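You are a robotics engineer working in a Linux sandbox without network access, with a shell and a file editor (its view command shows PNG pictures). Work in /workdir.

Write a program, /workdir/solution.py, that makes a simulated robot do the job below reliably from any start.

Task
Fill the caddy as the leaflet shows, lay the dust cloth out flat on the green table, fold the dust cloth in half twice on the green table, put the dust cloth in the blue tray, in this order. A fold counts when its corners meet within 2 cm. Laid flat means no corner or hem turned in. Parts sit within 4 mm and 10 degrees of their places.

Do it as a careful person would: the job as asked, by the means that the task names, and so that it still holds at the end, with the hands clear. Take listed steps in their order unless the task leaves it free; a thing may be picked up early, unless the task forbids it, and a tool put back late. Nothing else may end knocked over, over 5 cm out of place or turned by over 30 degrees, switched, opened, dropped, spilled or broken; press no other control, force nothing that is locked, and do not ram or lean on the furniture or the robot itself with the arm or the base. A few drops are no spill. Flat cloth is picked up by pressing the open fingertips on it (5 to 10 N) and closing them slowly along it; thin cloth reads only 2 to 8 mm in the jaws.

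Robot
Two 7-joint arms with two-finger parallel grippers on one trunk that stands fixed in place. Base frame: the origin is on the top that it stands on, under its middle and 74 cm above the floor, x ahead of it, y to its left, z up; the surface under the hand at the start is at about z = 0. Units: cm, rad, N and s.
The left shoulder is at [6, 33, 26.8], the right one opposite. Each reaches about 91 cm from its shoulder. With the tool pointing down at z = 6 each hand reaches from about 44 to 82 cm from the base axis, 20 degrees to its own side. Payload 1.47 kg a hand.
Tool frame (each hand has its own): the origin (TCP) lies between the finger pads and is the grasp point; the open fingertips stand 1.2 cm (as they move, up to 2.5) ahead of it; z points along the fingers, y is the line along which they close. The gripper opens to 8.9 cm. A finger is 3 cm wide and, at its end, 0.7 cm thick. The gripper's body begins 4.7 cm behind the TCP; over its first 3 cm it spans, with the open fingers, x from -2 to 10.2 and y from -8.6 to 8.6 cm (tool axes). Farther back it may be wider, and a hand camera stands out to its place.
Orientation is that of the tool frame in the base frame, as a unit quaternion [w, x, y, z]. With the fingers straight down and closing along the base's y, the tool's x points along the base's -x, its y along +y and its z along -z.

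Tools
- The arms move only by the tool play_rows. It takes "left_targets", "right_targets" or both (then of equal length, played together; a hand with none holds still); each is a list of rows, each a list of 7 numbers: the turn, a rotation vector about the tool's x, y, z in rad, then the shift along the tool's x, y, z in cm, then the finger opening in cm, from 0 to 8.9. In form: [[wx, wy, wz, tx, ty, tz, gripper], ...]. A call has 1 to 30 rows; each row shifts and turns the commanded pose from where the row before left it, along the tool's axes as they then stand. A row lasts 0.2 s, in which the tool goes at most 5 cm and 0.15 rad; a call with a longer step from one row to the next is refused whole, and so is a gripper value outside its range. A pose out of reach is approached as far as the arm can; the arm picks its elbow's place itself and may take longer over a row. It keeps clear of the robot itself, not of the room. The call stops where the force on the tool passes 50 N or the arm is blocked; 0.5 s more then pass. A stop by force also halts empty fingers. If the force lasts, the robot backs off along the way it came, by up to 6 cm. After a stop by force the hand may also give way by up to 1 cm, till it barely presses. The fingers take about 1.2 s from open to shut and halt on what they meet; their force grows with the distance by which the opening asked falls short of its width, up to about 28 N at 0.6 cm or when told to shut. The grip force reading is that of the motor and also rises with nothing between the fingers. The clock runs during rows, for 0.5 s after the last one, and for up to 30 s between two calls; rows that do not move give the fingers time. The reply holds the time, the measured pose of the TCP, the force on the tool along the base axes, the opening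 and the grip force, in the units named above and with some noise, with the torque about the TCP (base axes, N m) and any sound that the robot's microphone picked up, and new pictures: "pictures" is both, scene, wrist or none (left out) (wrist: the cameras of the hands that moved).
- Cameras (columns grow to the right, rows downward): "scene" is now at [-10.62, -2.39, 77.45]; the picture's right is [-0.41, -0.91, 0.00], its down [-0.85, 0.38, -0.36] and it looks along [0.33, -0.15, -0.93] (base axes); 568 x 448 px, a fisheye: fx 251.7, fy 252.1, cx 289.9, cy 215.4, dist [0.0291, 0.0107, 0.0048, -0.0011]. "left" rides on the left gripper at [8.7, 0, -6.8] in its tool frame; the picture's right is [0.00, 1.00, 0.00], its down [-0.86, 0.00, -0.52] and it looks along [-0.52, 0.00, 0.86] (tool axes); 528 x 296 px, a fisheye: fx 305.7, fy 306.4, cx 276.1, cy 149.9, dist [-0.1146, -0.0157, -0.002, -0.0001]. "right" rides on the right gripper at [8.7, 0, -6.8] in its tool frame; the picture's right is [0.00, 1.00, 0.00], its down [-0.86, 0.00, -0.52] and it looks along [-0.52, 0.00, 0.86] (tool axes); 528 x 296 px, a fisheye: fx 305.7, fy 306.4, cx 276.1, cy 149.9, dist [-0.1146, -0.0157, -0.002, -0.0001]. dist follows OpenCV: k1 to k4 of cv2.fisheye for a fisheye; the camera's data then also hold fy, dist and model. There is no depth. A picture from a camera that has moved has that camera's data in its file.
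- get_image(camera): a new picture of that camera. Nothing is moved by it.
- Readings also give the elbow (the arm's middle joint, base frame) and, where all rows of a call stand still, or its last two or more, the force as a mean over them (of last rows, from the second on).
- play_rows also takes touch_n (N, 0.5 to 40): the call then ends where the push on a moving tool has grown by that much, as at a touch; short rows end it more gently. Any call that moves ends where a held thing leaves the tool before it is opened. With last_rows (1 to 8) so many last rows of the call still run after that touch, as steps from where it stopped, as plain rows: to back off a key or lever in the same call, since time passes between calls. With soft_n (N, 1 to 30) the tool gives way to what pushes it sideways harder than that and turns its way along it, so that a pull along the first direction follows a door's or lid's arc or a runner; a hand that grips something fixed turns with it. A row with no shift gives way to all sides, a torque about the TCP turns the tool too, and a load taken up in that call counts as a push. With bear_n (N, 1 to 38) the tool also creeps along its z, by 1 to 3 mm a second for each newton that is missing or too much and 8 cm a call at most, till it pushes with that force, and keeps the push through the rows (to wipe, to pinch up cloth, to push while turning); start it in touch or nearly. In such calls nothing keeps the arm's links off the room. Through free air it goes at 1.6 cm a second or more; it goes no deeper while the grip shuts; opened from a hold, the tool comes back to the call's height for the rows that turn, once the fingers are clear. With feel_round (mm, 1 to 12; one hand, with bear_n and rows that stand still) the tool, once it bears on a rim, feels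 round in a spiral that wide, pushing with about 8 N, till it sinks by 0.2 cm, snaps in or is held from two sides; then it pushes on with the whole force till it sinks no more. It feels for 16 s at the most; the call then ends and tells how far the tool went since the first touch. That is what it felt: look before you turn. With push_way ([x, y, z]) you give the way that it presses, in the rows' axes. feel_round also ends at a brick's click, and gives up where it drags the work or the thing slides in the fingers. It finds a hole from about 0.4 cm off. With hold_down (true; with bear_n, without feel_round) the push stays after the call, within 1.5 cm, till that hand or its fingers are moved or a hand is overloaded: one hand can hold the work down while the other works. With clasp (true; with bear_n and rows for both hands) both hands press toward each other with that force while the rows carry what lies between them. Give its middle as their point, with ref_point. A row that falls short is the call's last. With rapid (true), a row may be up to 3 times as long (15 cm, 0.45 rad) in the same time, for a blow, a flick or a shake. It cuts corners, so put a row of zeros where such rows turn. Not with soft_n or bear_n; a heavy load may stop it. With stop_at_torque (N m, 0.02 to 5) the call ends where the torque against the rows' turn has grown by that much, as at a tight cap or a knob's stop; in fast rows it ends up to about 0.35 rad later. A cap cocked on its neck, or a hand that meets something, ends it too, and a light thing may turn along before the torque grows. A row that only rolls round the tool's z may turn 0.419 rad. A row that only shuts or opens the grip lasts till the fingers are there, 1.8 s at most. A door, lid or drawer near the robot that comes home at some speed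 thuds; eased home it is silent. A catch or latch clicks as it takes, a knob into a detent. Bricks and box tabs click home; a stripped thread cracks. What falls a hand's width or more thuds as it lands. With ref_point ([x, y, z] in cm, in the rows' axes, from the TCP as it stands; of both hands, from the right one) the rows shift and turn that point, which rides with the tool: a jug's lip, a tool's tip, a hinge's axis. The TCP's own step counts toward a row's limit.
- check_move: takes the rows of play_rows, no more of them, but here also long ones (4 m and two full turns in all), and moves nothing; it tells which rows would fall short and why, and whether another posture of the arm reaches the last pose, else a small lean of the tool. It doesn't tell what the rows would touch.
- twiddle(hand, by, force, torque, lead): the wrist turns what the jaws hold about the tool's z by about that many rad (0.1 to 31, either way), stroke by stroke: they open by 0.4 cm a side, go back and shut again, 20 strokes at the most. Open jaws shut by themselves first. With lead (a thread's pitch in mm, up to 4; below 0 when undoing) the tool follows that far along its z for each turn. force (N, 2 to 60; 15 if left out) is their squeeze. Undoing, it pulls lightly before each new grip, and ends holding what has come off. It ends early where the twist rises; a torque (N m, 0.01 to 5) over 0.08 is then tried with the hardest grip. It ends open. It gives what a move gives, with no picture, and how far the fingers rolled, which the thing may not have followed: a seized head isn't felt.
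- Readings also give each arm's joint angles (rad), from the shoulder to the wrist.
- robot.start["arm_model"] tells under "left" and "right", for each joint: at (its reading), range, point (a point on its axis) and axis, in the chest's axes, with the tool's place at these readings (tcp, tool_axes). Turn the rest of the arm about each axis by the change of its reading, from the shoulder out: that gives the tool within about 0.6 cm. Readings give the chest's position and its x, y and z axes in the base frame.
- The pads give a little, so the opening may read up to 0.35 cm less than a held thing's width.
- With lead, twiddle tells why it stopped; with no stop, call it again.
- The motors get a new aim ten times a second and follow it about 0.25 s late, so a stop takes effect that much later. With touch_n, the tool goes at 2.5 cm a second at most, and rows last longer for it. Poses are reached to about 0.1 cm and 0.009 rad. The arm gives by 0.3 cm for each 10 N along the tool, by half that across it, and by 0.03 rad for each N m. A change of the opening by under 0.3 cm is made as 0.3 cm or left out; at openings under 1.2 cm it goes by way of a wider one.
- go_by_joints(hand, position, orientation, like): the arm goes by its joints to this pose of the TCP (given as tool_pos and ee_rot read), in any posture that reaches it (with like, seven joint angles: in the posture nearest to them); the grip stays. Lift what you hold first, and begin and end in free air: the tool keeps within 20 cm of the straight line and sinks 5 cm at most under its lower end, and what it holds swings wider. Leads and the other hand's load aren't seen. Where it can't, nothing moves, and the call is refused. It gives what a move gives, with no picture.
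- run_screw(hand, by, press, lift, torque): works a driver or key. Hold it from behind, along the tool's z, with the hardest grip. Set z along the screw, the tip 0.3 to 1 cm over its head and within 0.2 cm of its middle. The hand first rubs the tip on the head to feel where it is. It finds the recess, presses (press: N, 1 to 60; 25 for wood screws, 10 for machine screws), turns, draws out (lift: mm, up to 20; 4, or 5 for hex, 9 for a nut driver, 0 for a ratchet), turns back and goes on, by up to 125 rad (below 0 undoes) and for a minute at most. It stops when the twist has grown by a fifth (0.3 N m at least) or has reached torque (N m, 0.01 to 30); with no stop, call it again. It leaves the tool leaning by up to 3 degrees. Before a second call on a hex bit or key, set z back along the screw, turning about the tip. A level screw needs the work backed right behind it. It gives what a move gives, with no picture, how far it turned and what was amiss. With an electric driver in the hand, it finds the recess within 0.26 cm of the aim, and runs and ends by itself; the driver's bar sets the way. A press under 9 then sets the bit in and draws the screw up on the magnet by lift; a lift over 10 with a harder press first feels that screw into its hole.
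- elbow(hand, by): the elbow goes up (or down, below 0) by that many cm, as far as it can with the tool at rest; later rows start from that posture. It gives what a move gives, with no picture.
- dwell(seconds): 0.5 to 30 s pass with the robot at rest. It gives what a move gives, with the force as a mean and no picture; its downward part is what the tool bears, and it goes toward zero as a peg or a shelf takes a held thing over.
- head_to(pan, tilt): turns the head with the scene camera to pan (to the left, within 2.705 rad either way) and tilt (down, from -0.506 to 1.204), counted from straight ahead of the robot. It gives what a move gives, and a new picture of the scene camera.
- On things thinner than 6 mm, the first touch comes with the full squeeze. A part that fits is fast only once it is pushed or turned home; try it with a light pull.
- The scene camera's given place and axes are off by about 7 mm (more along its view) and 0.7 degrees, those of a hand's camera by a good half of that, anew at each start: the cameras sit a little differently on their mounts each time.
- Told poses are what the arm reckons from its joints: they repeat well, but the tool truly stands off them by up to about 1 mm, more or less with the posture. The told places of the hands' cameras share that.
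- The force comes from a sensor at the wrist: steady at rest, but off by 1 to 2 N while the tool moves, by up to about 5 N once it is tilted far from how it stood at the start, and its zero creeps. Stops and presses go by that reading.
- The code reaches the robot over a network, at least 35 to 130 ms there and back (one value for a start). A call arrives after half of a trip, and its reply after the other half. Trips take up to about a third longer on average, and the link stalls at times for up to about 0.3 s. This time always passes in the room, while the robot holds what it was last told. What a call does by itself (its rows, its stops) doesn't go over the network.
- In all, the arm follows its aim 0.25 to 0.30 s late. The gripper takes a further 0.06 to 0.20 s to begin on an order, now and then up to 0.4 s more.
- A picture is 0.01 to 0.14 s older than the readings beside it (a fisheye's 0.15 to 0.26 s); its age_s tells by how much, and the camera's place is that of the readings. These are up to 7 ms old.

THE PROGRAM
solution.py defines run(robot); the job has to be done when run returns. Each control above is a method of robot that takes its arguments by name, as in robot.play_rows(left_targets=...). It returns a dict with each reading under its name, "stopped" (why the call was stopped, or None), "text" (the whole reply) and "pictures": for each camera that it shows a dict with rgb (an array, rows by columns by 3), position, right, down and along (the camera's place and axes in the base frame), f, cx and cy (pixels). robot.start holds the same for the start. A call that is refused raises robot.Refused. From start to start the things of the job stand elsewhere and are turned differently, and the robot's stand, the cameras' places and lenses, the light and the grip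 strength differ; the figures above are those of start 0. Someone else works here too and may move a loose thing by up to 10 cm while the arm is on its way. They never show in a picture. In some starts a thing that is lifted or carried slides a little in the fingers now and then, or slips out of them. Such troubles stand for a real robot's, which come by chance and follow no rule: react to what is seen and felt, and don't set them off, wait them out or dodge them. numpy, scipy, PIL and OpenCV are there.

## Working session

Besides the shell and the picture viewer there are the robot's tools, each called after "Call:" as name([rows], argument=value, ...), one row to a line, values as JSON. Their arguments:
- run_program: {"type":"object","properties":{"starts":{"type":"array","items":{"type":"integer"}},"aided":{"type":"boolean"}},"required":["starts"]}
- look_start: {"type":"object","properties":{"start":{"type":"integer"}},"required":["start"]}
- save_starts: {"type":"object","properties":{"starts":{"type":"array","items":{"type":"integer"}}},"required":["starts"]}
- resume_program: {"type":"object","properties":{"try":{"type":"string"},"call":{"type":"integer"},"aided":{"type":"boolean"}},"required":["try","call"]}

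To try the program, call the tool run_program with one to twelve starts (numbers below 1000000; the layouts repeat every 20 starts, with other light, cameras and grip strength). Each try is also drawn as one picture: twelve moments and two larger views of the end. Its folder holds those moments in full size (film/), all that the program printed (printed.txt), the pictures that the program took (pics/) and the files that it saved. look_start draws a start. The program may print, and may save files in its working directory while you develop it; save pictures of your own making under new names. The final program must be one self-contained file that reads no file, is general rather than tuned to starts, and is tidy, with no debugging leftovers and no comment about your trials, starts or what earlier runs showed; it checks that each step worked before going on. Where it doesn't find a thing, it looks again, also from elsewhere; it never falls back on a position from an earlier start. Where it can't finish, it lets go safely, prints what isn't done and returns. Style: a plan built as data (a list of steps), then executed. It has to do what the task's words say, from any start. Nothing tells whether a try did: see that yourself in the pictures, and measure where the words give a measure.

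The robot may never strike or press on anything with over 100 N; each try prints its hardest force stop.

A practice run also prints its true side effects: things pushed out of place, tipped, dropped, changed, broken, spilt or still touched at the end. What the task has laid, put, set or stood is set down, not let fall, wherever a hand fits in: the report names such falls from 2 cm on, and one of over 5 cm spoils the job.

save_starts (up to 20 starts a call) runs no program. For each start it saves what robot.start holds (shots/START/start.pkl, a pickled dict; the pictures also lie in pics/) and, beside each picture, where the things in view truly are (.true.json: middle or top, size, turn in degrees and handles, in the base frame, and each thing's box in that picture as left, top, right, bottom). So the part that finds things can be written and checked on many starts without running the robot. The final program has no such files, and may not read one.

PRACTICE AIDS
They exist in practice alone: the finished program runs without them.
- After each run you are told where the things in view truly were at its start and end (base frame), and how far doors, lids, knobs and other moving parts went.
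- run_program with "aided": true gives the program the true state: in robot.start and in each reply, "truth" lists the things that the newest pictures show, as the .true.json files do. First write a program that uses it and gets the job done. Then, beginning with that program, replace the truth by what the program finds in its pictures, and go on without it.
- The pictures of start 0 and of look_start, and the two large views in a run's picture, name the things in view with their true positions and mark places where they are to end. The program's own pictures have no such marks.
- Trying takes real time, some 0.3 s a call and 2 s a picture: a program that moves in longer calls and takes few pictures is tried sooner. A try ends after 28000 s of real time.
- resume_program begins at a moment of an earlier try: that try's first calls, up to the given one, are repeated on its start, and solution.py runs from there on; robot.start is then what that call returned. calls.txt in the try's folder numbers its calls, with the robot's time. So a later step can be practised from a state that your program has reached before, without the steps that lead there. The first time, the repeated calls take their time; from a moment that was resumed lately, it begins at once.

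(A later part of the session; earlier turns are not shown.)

```bash
cd /workdir; cat src/a_base.py src/c_arms.py
```

```text
"""Fill the caddy, then spread the dust cloth, fold it twice and put it in the tray.

Lengths are in cm and angles in degrees.  A pose is (x, y, z, yaw, lean_x, lean_y); for a
hand, the lean is how far its fingers point away from straight down, and toward where.
"""
import math

import cv2
import numpy as np
from scipy.ndimage import gaussian_filter1d
from scipy.optimize import least_squares
from scipy.spatial.transform import Rotation

LEFT, RIGHT = 'left', 'right'
OTHER, SIDE = {LEFT: RIGHT, RIGHT: LEFT}, {LEFT: 1, RIGHT: -1}
SHOULDER = {LEFT: np.array([6.0, 33.0]), RIGHT: np.array([6.0, -33.0])}
UP = np.array([0.0, 0.0, 1.0])
FINGERS_DOWN = np.diag([-1.0, 1.0, -1.0])
WIDE_OPEN = 8.9


class Trouble(Exception):
    """A step did not come off."""


# ---------------------------------------------------------------- geometry

def norm(v):
    return np.linalg.norm(v, axis=-1)


def unit(angle):
    return np.array([math.cos(math.radians(angle)), math.sin(math.radians(angle))])


def heading(v):
    return math.degrees(math.atan2(v[1], v[0]))


def cross(a, b):
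    return a[..., 0] * b[..., 1] - a[..., 1] * b[..., 0]


def nearest(angle, reference, period=360):
    """The equivalent of an angle that lies nearest to a reference."""
    return reference + (angle - reference + period / 2) % period - period / 2


def rotation(vector):
    return cv2.Rodrigues(np.radians(np.asarray(vector, float)))[0]


def pose(xy, z=0.0, yaw=0.0, lean=(0.0, 0.0)):
    return np.array([xy[0], xy[1], z, yaw, lean[0], lean[1]], float)


def frame(p):
    return rotation([p[5], -p[4], 0]) @ rotation([0, 0, p[3]])


def tool_axes(p):
    return frame(p) @ FINGERS_DOWN


def pose_of(place, axes, yaw_near):
    """The pose with this place and frame."""
    up = axes[:, 2]
    lean = -up[:2] / (norm(up[:2]) + 1e-12) * math.degrees(math.acos(np.clip(up[2], -1, 1)))
    ahead = rotation([lean[1], -lean[0], 0]).T @ axes[:, 0]
    return pose(place, place[2], nearest(heading(ahead), yaw_near), lean)


def carried(thing, before, after):
    """Where a thing goes that rides with something which goes from one pose to another."""
    return pose_of(to_base(after, to_local(before, thing[:3])), frame(after) @ frame(before).T @ frame(thing),
                   thing[3] + after[3] - before[3])


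def to_base(p, points):
    return np.asarray(points, float) @ frame(p).T + p[:3]


def to_local(p, points):
    return (np.asarray(points, float) - p[:3]) @ frame(p)


def meeting_point(rays):
    """The point nearest to some rays, each a start and a direction, and by how much it misses them."""
    across = [np.eye(3) - np.outer(way, way) / (way @ way) for _, way in rays]
    point = np.linalg.solve(sum(across), sum(a @ start for a, (start, _) in zip(across, rays)))
    return point, max(norm(a @ (point - start)) for a, (start, _) in zip(across, rays))


def at_height(p, z):
    return np.array([p[0], p[1], z, *p[3:]])


def shifted(p, xy=(0.0, 0.0), z=0.0):
    return p + [xy[0], xy[1], z, 0, 0, 0]


def azimuth(hand, xy):
    return heading(np.asarray(xy[:2]) - SHOULDER[hand])


def easy_pose(hand, xy, z, pitch=0.0, turn=0.0):
    """Hand pose with the wrist turned from its middle and the fingers pitched to the camera's side."""
    way = azimuth(hand, xy) + turn
    return pose(xy, z, way + 180, unit(way) * pitch)


def fingertips(xy, z, yaw, lean=(0, 0), opening=0.0, finger=0):
    """The hand pose that puts the fingertips, or with finger +1 or -1 one of them, at a place."""
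    p = pose(xy, z, yaw, lean)
    reach = np.interp(opening, (2.8, 4.4, 5.9, 7.3, 8.9), (2.6, 2.45, 2.2, 1.85, 1.2))
    return np.concatenate([to_base(p, (0, -finger * opening / 2, reach)), p[3:]])


def upright(hand, xy, z, yaw):
    """Fingertips at a place, with no more lean than keeps the wrist away from the arm's own foot."""
    slope = np.clip((23.5 - norm(np.asarray(xy[:2]) - SHOULDER[hand])) / 29.6, 0, 0.5)
    return fingertips(xy, z, yaw, -unit(azimuth(hand, xy)) * math.degrees(math.asin(slope)))


def side_by_side(xy, z, way, span, pitch=0.0, opening=0.0):
    """Both hands abreast, closing along a heading and pitched back against it, placed by their lower fingertips."""
    return {hand: fingertips(np.asarray(xy[:2]) + unit(way + 90) * side * span / 2, z, way + 270, -unit(way) * pitch,
                             opening, np.sign(pitch)) for hand, side in SIDE.items()}


# ---------------------------------------------------------------- pictures

class Grid:
    """Cells over a part of the table; rows run along x and columns along y."""

    def __init__(self, x_from, x_to, y_from, y_to, cell):
        self.cell = cell
        self.origin = np.array([x_from, y_from], float)
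        self.xy = np.stack(np.meshgrid(np.arange(x_from, x_to, cell), np.arange(y_from, y_to, cell),
                                       indexing='ij'), -1)
        self.possible = np.ones(self.xy.shape[:2], bool)

    @classmethod
    def around(cls, xy, radius, cell):
        return cls(xy[0] - radius, xy[0] + radius + cell / 2, xy[1] - radius, xy[1] + radius + cell / 2, cell)

    def points(self, z):
        return np.dstack([self.xy, np.full(self.xy.shape[:2], float(z))])


class View:
    """A fisheye picture with the place it was taken from."""

    def __init__(self, picture, mount):
        self.rgb = picture['rgb'].astype(np.float32)
        self.focus = np.array([picture['f'], picture['fy']])
        self.middle = np.array([picture['cx'], picture['cy']])
        self.distortion = np.array(picture['dist'])
        self.told_place = np.array(picture['position'], float)
        self.told_axes = np.array([picture['right'], picture['down'], picture['along']], float).T
        self.remount(mount)

    def remount(self, mount):
        """Correct the told place by a shift and a turn of the camera on its mount."""
        self.place = self.told_place + self.told_axes @ mount[:3]
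        self.axes = self.told_axes @ rotation(mount[3:])

    def project(self, points):
        q = (np.asarray(points, float) - self.place) @ self.axes
        off_axis = norm(q[..., :2]) + 1e-9
        angle = np.arctan2(off_axis, q[..., 2])
        bent = angle * (1 + sum(k * angle ** (2 * i + 2) for i, k in enumerate(self.distortion)))
        pixels = q[..., :2] * (bent / off_axis)[..., None] * self.focus + self.middle
        pixels[angle > 1.05] = -99
        return pixels.astype(np.float32)

    def colours(self, points):
        """The colours seen at a table of points; NaN where they are out of the picture."""
        return cv2.remap(self.rgb, self.project(points), None, cv2.INTER_LINEAR, borderValue=(np.nan,) * 3)


def warmth(rgb):
    return rgb[..., 0] - rgb[..., 2]


def blueness(rgb):
    return rgb[..., 2] - rgb[..., 0]


def whiteness(rgb):
    return np.minimum(rgb[..., 0], rgb[..., 2])


def redness(rgb):
    return 100 * np.log((rgb[..., 0] + 12) / (rgb[..., 1] + 12))


def deep_redness(rgb):
    return redness(rgb) - 0.5 * rgb[..., 1]


def lightness(rgb):
    return rgb[..., 0]


def match(image, grid, paint, radius, yaws=(0,)):
    """Best likeness of an image to a pattern paint(u, v) at each cell, and the yaw that gives it."""
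    xy = Grid.around((0, 0), round(radius / grid.cell) * grid.cell, grid.cell).xy
    seen = (~np.isnan(image)).astype(np.float32)
    image = np.nan_to_num(image - np.nanmean(image)).astype(np.float32)
    best, best_yaw = np.zeros(image.shape), np.zeros(image.shape)

    def total(values, kernel):
        return cv2.filter2D(values, -1, kernel.astype(np.float32), borderType=cv2.BORDER_CONSTANT)

    for yaw in yaws:
        pattern = paint(xy @ unit(yaw), xy @ unit(yaw + 90))
        used = ~np.isnan(pattern)
        pattern, used = np.nan_to_num(pattern), used / used.sum()
        share = total(seen, used) + 1e-6
        mean, pattern_mean = total(image, used) / share, total(seen, used * pattern) / share
        spread = total(image ** 2, used) / share - mean ** 2
        pattern_spread = total(seen, used * pattern ** 2) / share - pattern_mean ** 2
        likeness = (total(image, used * pattern) / share - mean * pattern_mean) / np.sqrt(
            (np.maximum(spread, 0) + 40) * (np.maximum(pattern_spread, 0) + 1e-3))
        likeness *= np.clip(share / 0.75, 0, 1) * grid.possible
        best_yaw[likeness > best] = yaw
        best = np.maximum(best, likeness)
    return best, best_yaw


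def peak(values):
    return np.unravel_index(np.argmax(values), values.shape)


# ---------------------------------------------------------------- fitting shapes to edges
# A shape is a function of the camera's place in the thing's own frame.  It gives the thing's
# visible edges, each as points, tangents, and the way in which a colour channel rises there.

def circle_edge(middle, radius, rising, count=32, facing=None, arc=72):
    """A level circle; the channel rises outward (+1) or inward (-1).  With facing, only that side."""
    angles = np.arange(count) * 2 * np.pi / count
    out = np.stack([np.cos(angles), np.sin(angles), 0 * angles], 1)
    if facing is not None:
        out = out[out[:, :2] @ facing[:2] > math.cos(math.radians(arc)) * norm(facing[:2])]
    return middle + out * radius, np.cross(UP, out), out * rising


def line_edge(start, end, rising, count=16):
    points = np.linspace(start, end, count)
    tangent = (points[-1] - points[0]) / norm(points[-1] - points[0])
    return points, np.tile(tangent, (count, 1)), np.tile(rising, (count, 1))


def box_edges(camera, half, top):
    """The outline of a box on the table, with the channel rising inward."""
    edges = []
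    for angle in (0, 90, 180, 270):
        out, along = np.append(unit(angle), 0), np.append(unit(angle + 90), 0)
        middle, reach = out * (np.abs(out[:2]) @ half), np.abs(along[:2]) @ half - 0.8
        if (camera - middle) @ out < 0:
            middle = middle + UP * top
        edges.append(line_edge(middle - along * reach, middle + along * reach, -out))
    return edges


def snap_edges(view, shape, channel, where, reach):
    """Pair the edge points of a shape with the rays on which the picture has those edges."""
    points, tangents, ways = map(np.vstack, zip(*shape(to_local(where, view.place))))
    step, rim = 0.03, 10
    offsets = np.arange(-reach - rim * step, reach + rim * step, step)
    probes = to_base(where, points[:, None] + ways[:, None] * offsets[:, None])
    slope = gaussian_filter1d(channel(view.colours(probes)), 2.5, axis=1, order=1)[:, rim:-rim]
    in_view = ~np.isnan(slope).any(1)
    slope = np.nan_to_num(slope)
    steepest = slope.argmax(1)
    good = in_view & (steepest > 0) & (steepest < slope.shape[1] - 1) & (slope.max(1) > 1.2)
    steepest = steepest[good]
    before, top, after = (slope[good, steepest + i] for i in (-1, 0, 1))
    found = offsets[rim + steepest] + step * (before - after) / (2 * (before - 2 * top + after) - 1e-9)
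    rays = (to_base(where, points[good] + ways[good] * found[:, None]) - view.place) @ view.axes
    return points[good], tangents[good], rays, len(points)


def edge_misses(view, pairs, where):
    """By how many pixels each edge point misses its ray."""
    points, tangents, rays, _ = pairs
    across = np.cross(rays @ view.axes.T, tangents @ frame(where).T)
    sight = to_base(where, points) - view.place
    return view.focus[0] * (across * sight).sum(1) / (norm(across) * norm(sight))


def fit_shape(views, shape, channel, guess, slack, reaches=(0.9, 0.5, 0.3), mount=None):
    """Fit a thing's pose, within a slack for each number, and the camera's mount if one is given.

    Returns the pose, the share of the edges that each view bears out, and the mount.
    """
    slack = np.concatenate([slack, np.full(6, 0.0 if mount is None else 0.3)])
    start = np.concatenate([guess, np.zeros(6) if mount is None else mount])
    free = np.flatnonzero(slack)

    def apply(change):
        values = start.copy()
        values[free] += change
        if mount is not None:
            for view in views:
                view.remount(values[6:])
        return values

    def misses(change):
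        where = apply(change)[:6]
        pixels = np.concatenate([edge_misses(v, p, where) for v, p in zip(views, pairs)]) / (2 * reach)
        return np.concatenate([np.sign(pixels) * np.sqrt(np.log1p(pixels ** 2)), 0.6 * change / slack[free]])

    change = np.zeros(len(free))
    for reach in reaches:
        where = apply(change)[:6]
        pairs = [snap_edges(view, shape, channel, where, reach) for view in views]
        change = least_squares(misses, change, max_nfev=25).x
    values = apply(change)
    shares = [np.sum(np.abs(edge_misses(v, p, values[:6])) < 1.5) / p[3] for v, p in zip(views, pairs)]
    return values[:6], shares, values[6:]


# ---------------------------------------------------------------- the arms

class Arms:
    """Moves the hands through poses and keeps the newest readings."""

    def __init__(self, robot):
        self.robot = robot
        self.reading = robot.start
        self.opening = {LEFT: WIDE_OPEN, RIGHT: WIDE_OPEN}
        self.mount = {camera: np.zeros(6) for camera in (LEFT, RIGHT, 'scene')}

    def pose(self, hand):
        place = np.array(self.reading[hand + '_tool_pos'], float)
        w, x, y, z = self.reading[hand + '_ee_rot']
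        roll = math.degrees(self.reading[hand + '_joint angles'][6]) * (1 if hand == RIGHT else -1)
        return pose_of(place, Rotation.from_quat([x, y, z, w]).as_matrix() @ FINGERS_DOWN,
                       azimuth(hand, place) + 180 - roll)

    def width(self, hand):
        return self.reading[hand + '_grip_width']

    def force(self, hand):
        return np.array(self.reading.get(hand + '_mean force') or self.reading[hand + '_ft_force'], float)

    def look(self, camera):
        return View(self.robot.get_image(camera=camera)['pictures'][camera], self.mount[camera])

    def play(self, rows, **options):
        """Play rows for one or both hands; False if they were stopped or fell short."""
        for first in range(0, max(map(len, rows.values())), 30):
            self.reading = self.robot.play_rows(
                **{hand + '_targets': some[first:first + 30] for hand, some in rows.items()}, **options)
            if self.reading['stopped'] or 'out of reach' in self.reading['text']:
                return False
        return True

    def rows(self, hand, start, goal, count, opening=None):
        """Rows from one pose to another, and from the present opening to a new one."""
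        path = np.linspace(start, goal, count + 1)
        axes = [tool_axes(p) for p in path]
        openings = np.linspace(self.opening[hand], self.opening[hand] if opening is None else opening, count + 1)
        self.opening[hand] = openings[-1]
        return [[*Rotation.from_matrix(axes[i].T @ axes[i + 1]).as_rotvec().tolist(),
                 *(axes[i].T @ (path[i + 1, :3] - path[i, :3])).tolist(), float(openings[i + 1])]
                for i in range(count)]

    def move(self, *stations, step=4.5, rest=0, opening=None, **options):
        """Go through stations at step cm a row; False if the way was not finished.

        A station is {hand: pose}, or a pair of that and an opening which the fingers come to along the way.
        """
        stations = [station if isinstance(station, tuple) else (station, None) for station in stations]
        self.opening.update(opening or {})
        now = {hand: self.pose(hand) for hand in set(opening or {}).union(*(poses for poses, _ in stations))}
        rows = {hand: [] for hand in now}
        for poses, width in stations:
            count = max(math.ceil(max(norm((goal - now[hand])[:3]) / step,
                                      (abs((goal - now[hand])[3]) + norm((goal - now[hand])[4:])) / 8.4,
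                                      0 if width is None else abs(width - self.opening[hand]) / 0.8, 1))
                        for hand, goal in poses.items())
            for hand in now:
                rows[hand] += self.rows(hand, now[hand], poses.get(hand, now[hand]), count, width)
            now.update(poses)
        for hand in now:
            rows[hand] += self.rows(hand, now[hand], now[hand], 1) * rest
        return self.play(rows, **options)

    def mind_elbows(self):
        """Raise an elbow that has swung out to the side, where the upper arm could meet the leaflet."""
        for hand in SIDE:
            ahead = unit(azimuth(hand, to_base(self.pose(hand), UP * 27)))
            if abs(cross(ahead, np.array(self.reading[hand + '_elbow'][:2]) - SHOULDER[hand])) > 11:
                self.reading = self.robot.elbow(hand=hand, by=20)

    def go(self, *stations, **options):
        """A move that has to get there."""
        self.mind_elbows()
        if not self.move(*stations, **options):
            raise Trouble(self.reading['stopped'] or 'a pose is out of reach')

    def fingers(self, opening, rest=1):
        self.move(opening=opening, rest=rest)

    def raised(self, z, *hands):
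        return {hand: at_height(self.pose(hand), max(z, self.pose(hand)[2])) for hand in hands}

    def rise(self, hand, z, **options):
        return self.move(self.raised(z, hand), **options)


def hand_outline(opening):
    """Points on the outside of a gripper with its camera, in the frame of its pose."""
    points = [(x, side * (opening / 2 + thickness * part), z)
              for z, thickness in ((-2.5, 0.7), (-1.0, 1.1), (0.5, 1.7), (2.5, 2.8), (4.7, 4.15), (7.5, 4.15))
              for x in (-1.5, 0, 1.5) for side in (-1, 1) for part in (0, 0.5, 1)]
    points += [(x, y, z) for x in (-10.2, -8, -6, -4) for y in (-2.5, 0, 2.5) for z in (4.7, 9)]
    points += [(*unit(angle) * (5, 6.5), z) for angle in range(0, 360, 30) for z in (9, 16)]
    return np.array(points)


def gap_to_post(points, xy, radius, top):
    return np.maximum(norm(points[..., :2] - xy[:2]) - radius, points[..., 2] - top)


def gap_to_box(points, where, half, top):
    return np.maximum((np.abs(to_local(where, points)[..., :2]) - half).max(-1), points[..., 2] - top)


def gap_to_leaflet(points, leaflet):
    u, v, z = np.moveaxis(to_local(leaflet, points), -1, 0)
    return np.max([np.abs(u) - LEAFLET_HALF, 0.9 * (z * LEAFLET_SLOPE - v), v - LEAFLET_DEPTH, z - LEAFLET_HEIGHT], 0)


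def wrist_in_reach(hand, p):
    """Whether the wrist is neither too near its shoulder nor too far from it, and within its roll."""
    wrist = to_base(p, UP * 27)
    return 19.5 < norm(wrist[:2] - SHOULDER[hand]) < 71 and abs(p[3] - 180 - azimuth(hand, wrist)) < 168
```

```bash
cd /workdir; cat src/b_parts.py src/d_caddy.py
```

```text
# ---------------------------------------------------------------- the caddy and its parts

CADDY_HALF, CADDY_TOP = np.array([10.02, 6.24]), 2.5
WELLS = {'yellow pot': (6.21, 2.78), 'blue pot': (0.0, 2.78), 'green pot': (-6.21, 2.78)}
BRUSH_HOLE, PEG = (6.22, -3.32), (-5.48, -3.35)
WELL_RADIUS, HOLE_RADIUS, PEG_RADIUS, PEG_TOP = 2.32, 0.81, 1.1, 5.4
POT_HEIGHT, LID_RADIUS, DOT_RADIUS = 6.0, 2.27, 1.38
TAPE_HEIGHT, TAPE_RADIUS, CORE_RADIUS = 2.4, 2.55, 1.43
BRUSH_FOOT, BRUSH_LENGTH, HANDLE_LENGTH, HANDLE_RADIUS, FERRULE_RADIUS = 0.6, 12.5, 7.43, 0.66, 0.8
LEAFLET_HALF, LEAFLET_HEIGHT, LEAFLET_SLOPE, LEAFLET_DEPTH = 21.0, 26.5, 0.45, 19.3
FLAT_ON_TABLE = (5, 5, 0, 0, 0, 0)


def caddy_shape(camera):
    edges = [circle_edge((*well, CADDY_TOP), WELL_RADIUS, +1) for well in WELLS.values()]
    edges.append(circle_edge((*BRUSH_HOLE, CADDY_TOP), HOLE_RADIUS, +1, 16))
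    return edges + box_edges(camera, CADDY_HALF, CADDY_TOP)


def pot_shape(camera):
    lid = UP * POT_HEIGHT
    return [circle_edge(lid, DOT_RADIUS, +1), circle_edge(lid, LID_RADIUS, -1, facing=-camera)]


def tape_shape(camera):
    top = UP * TAPE_HEIGHT
    return [circle_edge(top, CORE_RADIUS, +1), circle_edge(top, TAPE_RADIUS, -1)]


def brush_shape(camera):
    side = np.append(unit(heading(camera) + 90), 0)
    edges = [line_edge(way * HANDLE_RADIUS + UP * 2.8, way * HANDLE_RADIUS + UP * 6.0, -way, 6) for way in (side, -side)]
    points, tangents, _ = circle_edge(UP * HANDLE_LENGTH, FERRULE_RADIUS, +1, 60, facing=camera, arc=40)
    return edges + [(points, tangents, np.tile(-UP, (len(points), 1)))]


def held_brush_shape(camera):
    points, tangents, _ = circle_edge((0, 0, 0), HANDLE_RADIUS, +1, 36, facing=camera, arc=50)
    return brush_shape(camera) + [(points, tangents, np.tile(UP, (len(points), 1)))]


def caddy_pattern(u, v):
    outside = np.maximum(np.abs(u) - CADDY_HALF[0], np.abs(v) - CADDY_HALF[1])
    pattern = np.where(outside < 0, 1.0, np.where(outside < 2, 0.0, np.nan))
    for well in WELLS.values():
        pattern[np.hypot(u - well[0], v - well[1]) < WELL_RADIUS] = 0.35
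    pattern[np.hypot(u - BRUSH_HOLE[0], v - BRUSH_HOLE[1]) < HOLE_RADIUS] = 0.1
    return pattern


def ring_pattern(inner, outer, middle):
    def pattern(u, v):
        r = np.hypot(u, v)
        return np.select([r < inner, r < outer, r < outer + 0.9], [middle, 1.0, 0.15], np.nan)
    return pattern


def leaflet_pattern(u, v):
    """The foot of the leaflet's face lies along u, and the face leans back toward +v."""
    outside = np.maximum(np.abs(u) - LEAFLET_HALF, -v)
    return np.where((outside < 2.5) & (v < 2.5), (outside < 0) * 1.0, np.nan)


def best_place(views, grid, z, channel, pattern, radius, yaws=(0,)):
    """The pose at which one of the views looks most like a pattern at a height, and how much."""
    found = []
    for view in views:
        likeness, yaw = match(channel(view.colours(grid.points(z))), grid, pattern, radius, yaws)
        cell = peak(likeness)
        found.append((likeness[cell], pose(grid.xy[cell], 0, yaw[cell])))
    return max(found, key=lambda f: f[0])


def find_leaflet(views):
    """Pose of the middle of the leaflet's front foot, or None."""
    def paper(rgb):
        return np.clip(redness(rgb), -40, 0) + np.minimum(whiteness(rgb), 150) / 4
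    likeness, where = best_place(views, Grid(2, 40, -112, -25, 0.5), 0, paper, leaflet_pattern, 24, range(60, 121, 3))
    return where if likeness > 0.55 else None


def find_caddy(views, grid, yaws=range(0, 360, 6)):
    likeness, where = best_place(views, grid, CADDY_TOP, warmth, caddy_pattern, 14.5, yaws)
    return where if likeness > 0.6 else None


def lid_name(view, where):
    """Which pot it is, by the colour of its dot against its white lid."""
    dot, ring = (np.nanmedian(view.colours(to_base(where, circle_edge(UP * POT_HEIGHT, r, 1)[0])[None])[0], 0)
                 for r in (0.7, 1.8))
    red, _, blue = np.log((dot + 5) / (ring + 5))
    return 'yellow pot' if red - blue > 0.3 else 'blue pot' if blue - red > 0.35 else 'green pot'


def find_pot(views, grid, name, foot=0.0):
    found = []
    for view in views:
        likeness, _ = match(whiteness(view.colours(grid.points(foot + POT_HEIGHT))), grid,
                            ring_pattern(DOT_RADIUS, LID_RADIUS, 0.25), 3.3)
        while likeness.max() > 0.55:
            rough = pose(grid.xy[peak(likeness)], foot)
            likeness[norm(grid.xy - rough[:2]) < 3.5] = 0
            where, (share,), _ = fit_shape([view], pot_shape, whiteness, rough, FLAT_ON_TABLE, (0.5, 0.3))
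            if share > 0.6 and lid_name(view, where) == name:
                found.append((share, where))
    return max(found, key=lambda f: f[0])[1] if found else None


def find_tape(views, grid, foot=0.0):
    found = []
    for view in views:
        likeness, rough = best_place([view], grid, foot + TAPE_HEIGHT, blueness,
                                     ring_pattern(CORE_RADIUS, TAPE_RADIUS, 0.0), 3.6)
        if likeness > 0.55:
            where, (share,), _ = fit_shape([view], tape_shape, blueness, at_height(rough, foot), FLAT_ON_TABLE, (0.5, 0.3))
            found.append((share, where))
    share, where = max(found, key=lambda f: f[0], default=(0, None))
    return where if share > 0.6 else None


def find_brush(views, grid, foot=BRUSH_FOOT):
    """The brush stands where a plumb line runs through red from end to end of its handle."""
    def red_along(view, heights):
        colours = [redness(view.colours(grid.points(foot + z))) for z in heights]
        return np.mean(np.clip((np.nan_to_num(colours) - 35) / 25, 0, 1), 0)

    score = sum(red_along(view, np.linspace(2.2, 6.2, 9)) - 0.5 * red_along(view, (-0.3, 7.6, 8.3)) for view in views)
    score *= grid.possible
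    if score.max() < 0.5:
        return None
    rough = pose(grid.xy[peak(score)], foot)
    where, shares, _ = fit_shape(views, brush_shape, deep_redness, rough, FLAT_ON_TABLE, (0.6, 0.4, 0.3))
    return where if max(shares) > 0.55 else None


# ---------------------------------------------------------------- filling the caddy

class Part:
    """What is known of a part.  Its pose is that of the middle of its foot."""

    def __init__(self, seat, seat_z, rim_z, table_z, height, radius, width, grip_z, shape, channel, find):
        self.seat, self.seat_z, self.rim_z, self.table_z = seat, seat_z, rim_z, table_z
        self.height, self.radius, self.width, self.grip_z = height, radius, width, grip_z
        self.shape, self.channel, self.find = shape, channel, find


def pot(name):
    return Part(WELLS[name], 0.6, CADDY_TOP, 0.0, POT_HEIGHT, LID_RADIUS, 4.5, 5.8, pot_shape, whiteness,
                lambda views, grid, foot: find_pot(views, grid, name, foot))


PARTS = {name: pot(name) for name in WELLS}
PARTS['tape roll'] = Part(PEG, 2.55, PEG_TOP, 0.0, TAPE_HEIGHT, TAPE_RADIUS, 5.0, 2.9, tape_shape, blueness, find_tape)
PARTS['brush'] = Part(BRUSH_HOLE, 0.6, CADDY_TOP, BRUSH_FOOT, BRUSH_LENGTH, 1.1, 1.8, 8.5, held_brush_shape, deep_redness,
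                      find_brush)
LOOKOUTS = [pose((28, -78), 42, 150, unit(-30) * 25), pose((30, -55), 42, 180, (25, 0)),
            pose((30, -36), 40, 180, (20, 0)), pose((38, -66), 36, 180, (10, 0)), pose((28, -84), 36, 120, (0, -10))]
TRAVEL_Z = 23.0


class Caddy:
    """The right hand's work at the caddy."""

    def __init__(self, arms):
        self.arms = arms
        self.leaflet = self.where = None
        self.parts = {}
        self.seated = set()

    def grid(self, near=None, cell=0.3):
        """Where to search: round a place or the whole side of the table, but not on the leaflet's drawings."""
        grid = Grid(2, 60, -104, -8, cell) if near is None else Grid.around(near, 16 + 20 * cell, cell)
        if self.leaflet is not None:
            grid.possible = gap_to_leaflet(grid.points(0), self.leaflet) > 1.5
        return grid

    def seat(self, name):
        part = PARTS[name]
        return pose(to_base(self.where, (*part.seat, 0)), part.seat_z)

    def note_caddy(self, view):
        """Bring the caddy's pose up to date from a view; False if it isn't seen."""
        for rough in (lambda: self.where, lambda: find_caddy([view], self.grid(self.where, 0.5))):
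            guess = rough()
            if guess is not None:
                where, (share,), _ = fit_shape([view], caddy_shape, lightness, guess, (5, 5, 0, 20, 0, 0))
                if share > 0.25:
                    self.where = where
                    self.parts.update({name: self.seat(name) for name in self.seated})
                    return True
        return False

    def note_parts(self, views, names):
        """Bring the poses of parts on the table up to date; gives the names of those seen."""
        found = {name: PARTS[name].find(views, self.grid(self.parts.get(name)), PARTS[name].table_z) for name in names}
        found = {name: where for name, where in found.items() if where is not None}
        self.parts.update(found)
        return set(found)

    def survey(self, names):
        """Look over the table from one place after another till the caddy and these parts are found."""
        views = []
        for name in names:
            self.parts.pop(name, None)
        self.arms.rise(RIGHT, 40)
        for lookout in LOOKOUTS:
            self.arms.go({RIGHT: lookout}, rest=1)
            views.append(self.arms.look(RIGHT))
            if len(views) < 2:
                continue
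            if self.leaflet is None:
                self.leaflet = find_leaflet(views)
            if self.where is None or not any(self.note_caddy(view) for view in views):
                where = find_caddy(views, self.grid(cell=0.5))
                self.where = self.where if where is None else where
            self.note_parts(views, [name for name in names if name not in self.parts])
            if self.where is not None and self.leaflet is not None and set(names) <= set(self.parts):
                return views
        if self.where is None:
            raise Trouble('the caddy was not found')
        return views

    def calibrate(self):
        """See the caddy from three sides, which shows how the camera really sits on the hand."""
        for _ in range(3):
            views = self.survey(list(PARTS))[:2]
            close = []
            for turn in (-75, 0, 75):
                station = pose(self.where[:2] + (3, 0), TRAVEL_Z, 180 + turn)
                self.arms.go({RIGHT: station}, rest=1)
                close.append(self.arms.look(RIGHT))
            where, shares, mount = fit_shape(close + views, caddy_shape, lightness, self.where, (5, 5, 0, 20, 0, 0),
                                             (1.3, 0.8, 0.5, 0.3, 0.3), np.zeros(6))
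            if min(shares[:3]) > 0.5:
                self.where, self.arms.mount[RIGHT] = where, mount
                return
        raise Trouble('the caddy could not be measured')

    def room(self, points, but=None):
        """The least gap between some points and the things on the table."""
        gaps = [gap_to_post(points, SHOULDER[RIGHT], 8.0, 60), gap_to_box(points, self.where, CADDY_HALF, CADDY_TOP - 1.2),
                gap_to_post(points, to_base(self.where, (*PEG, 0)), PEG_RADIUS, PEG_TOP) + (9 if but == 'tape roll' else 0)]
        if self.leaflet is not None:
            gaps.append(gap_to_leaflet(points, self.leaflet) - 0.5)
        for name, where in self.parts.items():
            if name != but:
                gaps.append(gap_to_post(points, where, PARTS[name].radius, where[2] + PARTS[name].height))
        if but != 'brush' and 'brush' in self.parts and 'brush' not in self.seated:
            gaps.append(gap_to_post(points, self.parts['brush'], 2.9, 2.5))
        return min(gap.min() for gap in gaps)

    def roomiest(self, name, stations, opening):
        """Of some hand poses, the one with enough room, little pitch and a short turn of the wrist."""
        outline = hand_outline(opening)
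        yaw = self.arms.pose(RIGHT)[3]

        def merit(p):
            room = min(self.room(to_base(shifted(p, z=lift), outline), name) for lift in (0, 2, 4))
            return min(room, 2.0) - norm(p[4:]) / 15 - abs(p[3] - yaw) / 400 - abs(p[3] - 180 - azimuth(RIGHT, p)) / 400

        stations = [p for p in stations if wrist_in_reach(RIGHT, p)]
        if not stations:
            raise Trouble(f'the {name} is out of reach')
        return max(stations, key=merit)

    def grasp_pose(self, name):
        part, where = PARTS[name], self.parts[name]
        return self.roomiest(name, [easy_pose(RIGHT, where, where[2] + part.grip_z, pitch, turn)
                                    for turn in range(-160, 161, 10) for pitch in (0, -12, 12, -22)], part.width + 1.6)

    def pick(self, name):
        """Take a part up; gives its pose at the moment of gripping."""
        part, arms = PARTS[name], self.arms
        loose = [other for other in PARTS if other not in self.seated]
        for _ in range(5):
            if name not in self.parts:
                self.survey(loose)
            if name not in self.parts:
                raise Trouble(f'the {name} was not found')
            grasp = self.grasp_pose(name)
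            hover = at_height(grasp, self.parts[name][2] + part.height + 4.5)
            if name == 'brush':
                hover = shifted(hover, unit(grasp[3]) * -3)
            hover[2] = max(hover[2], 11)
            arms.go({RIGHT: at_height(arms.pose(RIGHT), TRAVEL_Z - 5)}, {RIGHT: at_height(hover, TRAVEL_Z - 5)}, {RIGHT: hover},
                    opening={RIGHT: part.width + 1.6}, rest=1)
            before = self.parts[name]
            view = arms.look(RIGHT)
            self.note_caddy(view)
            if name not in self.note_parts([view], loose):
                del self.parts[name]
                continue
            if norm((self.parts[name] - before)[:2]) > 1.0:
                continue
            grasp[:2] = self.parts[name][:2]
            arms.go({RIGHT: at_height(grasp, hover[2] - 1)})
            if arms.move({RIGHT: grasp}, step=0.5, touch_n=6):
                arms.fingers({RIGHT: 0})
                if abs(arms.width(RIGHT) - part.width) < 0.6:
                    return self.parts.pop(name)
                arms.fingers({RIGHT: part.width + 1.6})
            arms.rise(RIGHT, hover[2])
        raise Trouble(f'the {name} could not be gripped')

    def see_in_hand(self, name, view, expected):
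        """The held part's pose as the hand's camera shows it, or None.  It slides and swings about the grip."""
        part = PARTS[name]
        pivot = UP * min(part.grip_z, part.height)

        def shape(camera):
            return [(points - pivot, *rest) for points, *rest in part.shape(camera + pivot)]

        guess = np.concatenate([to_base(expected, pivot), expected[3:]])
        fits = [fit_shape([view], shape, part.channel, shifted(guess, z=-sunk), (0.04, 0.04, 1, 0, 1, 1), (0.7, 0.4, 0.3))
                for sunk in (0, 0.8, 1.6)]
        where, (share,), _ = max(fits, key=lambda fit: round(fit[1][0], 1))
        return np.concatenate([to_base(where, -pivot), where[3:]]) if share > 0.5 else None

    def carry_height(self, name, start, goal, held):
        """The lowest height at which the hand and the part it holds pass over everything between two poses."""
        part = PARTS[name]
        foot = np.vstack([circle_edge((0, 0, 0), part.radius, 1, 12)[0]])
        outline = np.vstack([hand_outline(part.width), to_local(start, to_base(held, foot))])
        z = start[2] - held[2] + max(part.rim_z, 3.7) + 1.0
        while z < TRAVEL_Z + 2 and min(self.room(to_base(at_height(p, z), outline)) for p in np.linspace(start, goal, 30)) < 1.2:
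            z += 1.0
        return z

    def bring_over_seat(self, name, held):
        """Carry the held part to above its seat; gives its pose there."""
        part, arms = PARTS[name], self.arms
        for _ in range(4):
            here, seat = arms.pose(RIGHT), self.seat(name)
            goal = self.roomiest(name, [carried(here, held, pose(seat, part.seat_z, held[3] + turn))
                                        for turn in range(-360, 361, 10)], part.width + 1.0)
            z = self.carry_height(name, here, goal, held)
            arms.go({RIGHT: at_height(here, z)}, step=2)
            arms.go({RIGHT: at_height(goal, z)}, step=3, rest=1)
            held = carried(held, here, arms.pose(RIGHT))
            view = arms.look(RIGHT)
            seen = self.see_in_hand(name, view, held)
            if seen is None and abs(arms.width(RIGHT) - part.width) > 0.6:
                raise Trouble(f'the {name} is not in the fingers')
            held = held if seen is None else seen
            if not self.note_caddy(view):
                here = arms.pose(RIGHT)
                arms.go({RIGHT: at_height(here, 30)}, rest=1)
                held = carried(held, here, arms.pose(RIGHT))
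                self.note_caddy(arms.look(RIGHT))
            elif norm((self.seat(name) - seat)[:2]) < 1.0:
                return held
        raise Trouble('the caddy is not where it was')

    def let_in(self, name, held):
        """Let the held part down into its seat, feeling for it if need be; False if it stays on the rim."""
        part, arms = PARTS[name], self.arms
        goal = carried(arms.pose(RIGHT), held, pose(self.seat(name), part.seat_z, held[3]))
        rim = shifted(goal, z=part.rim_z - part.seat_z + 0.6)
        arms.go({RIGHT: at_height(rim, arms.pose(RIGHT)[2])}, {RIGHT: rim}, step=1.5, rest=1)
        arms.go({RIGHT: rim})
        arms.move({RIGHT: goal}, step=0.2, touch_n=4)
        if arms.pose(RIGHT)[2] > goal[2] + 0.5:
            down = (tool_axes(arms.pose(RIGHT)).T @ -UP).tolist()
            arms.move(opening={RIGHT: 0}, rest=2, bear_n=7, feel_round=4, push_way=down)
        return arms.pose(RIGHT)[2] < goal[2] + 0.5

    def place(self, name, held):
        part, arms = PARTS[name], self.arms
        for _ in range(4):
            held = self.bring_over_seat(name, held)
            over = arms.pose(RIGHT)
            if self.let_in(name, held):
                arms.fingers({RIGHT: part.width + 1.0})
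                arms.rise(RIGHT, part.seat_z + part.height + 4, step=2)
                return
            held = carried(held, over, arms.pose(RIGHT))
        raise Trouble(f'the {name} does not go into its place')

    def is_seated(self, name):
        part, arms = PARTS[name], self.arms
        for z, back in ((18, 3), (20, 6)):
            arms.rise(RIGHT, 18)
            here = arms.pose(RIGHT)
            arms.go({RIGHT: pose(self.seat(name)[:2] - unit(here[3]) * back, z, here[3], here[4:])}, rest=1)
            view = arms.look(RIGHT)
            self.note_caddy(view)
            where = part.find([view], Grid.around(self.seat(name), 6, 0.2), part.seat_z)
            if where is not None and norm((where - self.seat(name))[:2]) < 0.4:
                return True
        return False

    def stow(self, name):
        """Put a part in its place, and start over if it slips on the way."""
        for _ in range(3):
            try:
                self.place(name, self.pick(name))
            except Trouble:
                self.arms.fingers({RIGHT: self.arms.opening[RIGHT]}, rest=6)
                if self.arms.width(RIGHT) > 1 and self.arms.opening[RIGHT] == 0:
                    raise
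                self.arms.rise(RIGHT, 18)
            if self.is_seated(name):
                self.seated.add(name)
                self.parts[name] = self.seat(name)
                return
        raise Trouble(f'the {name} does not sit in its place')
```

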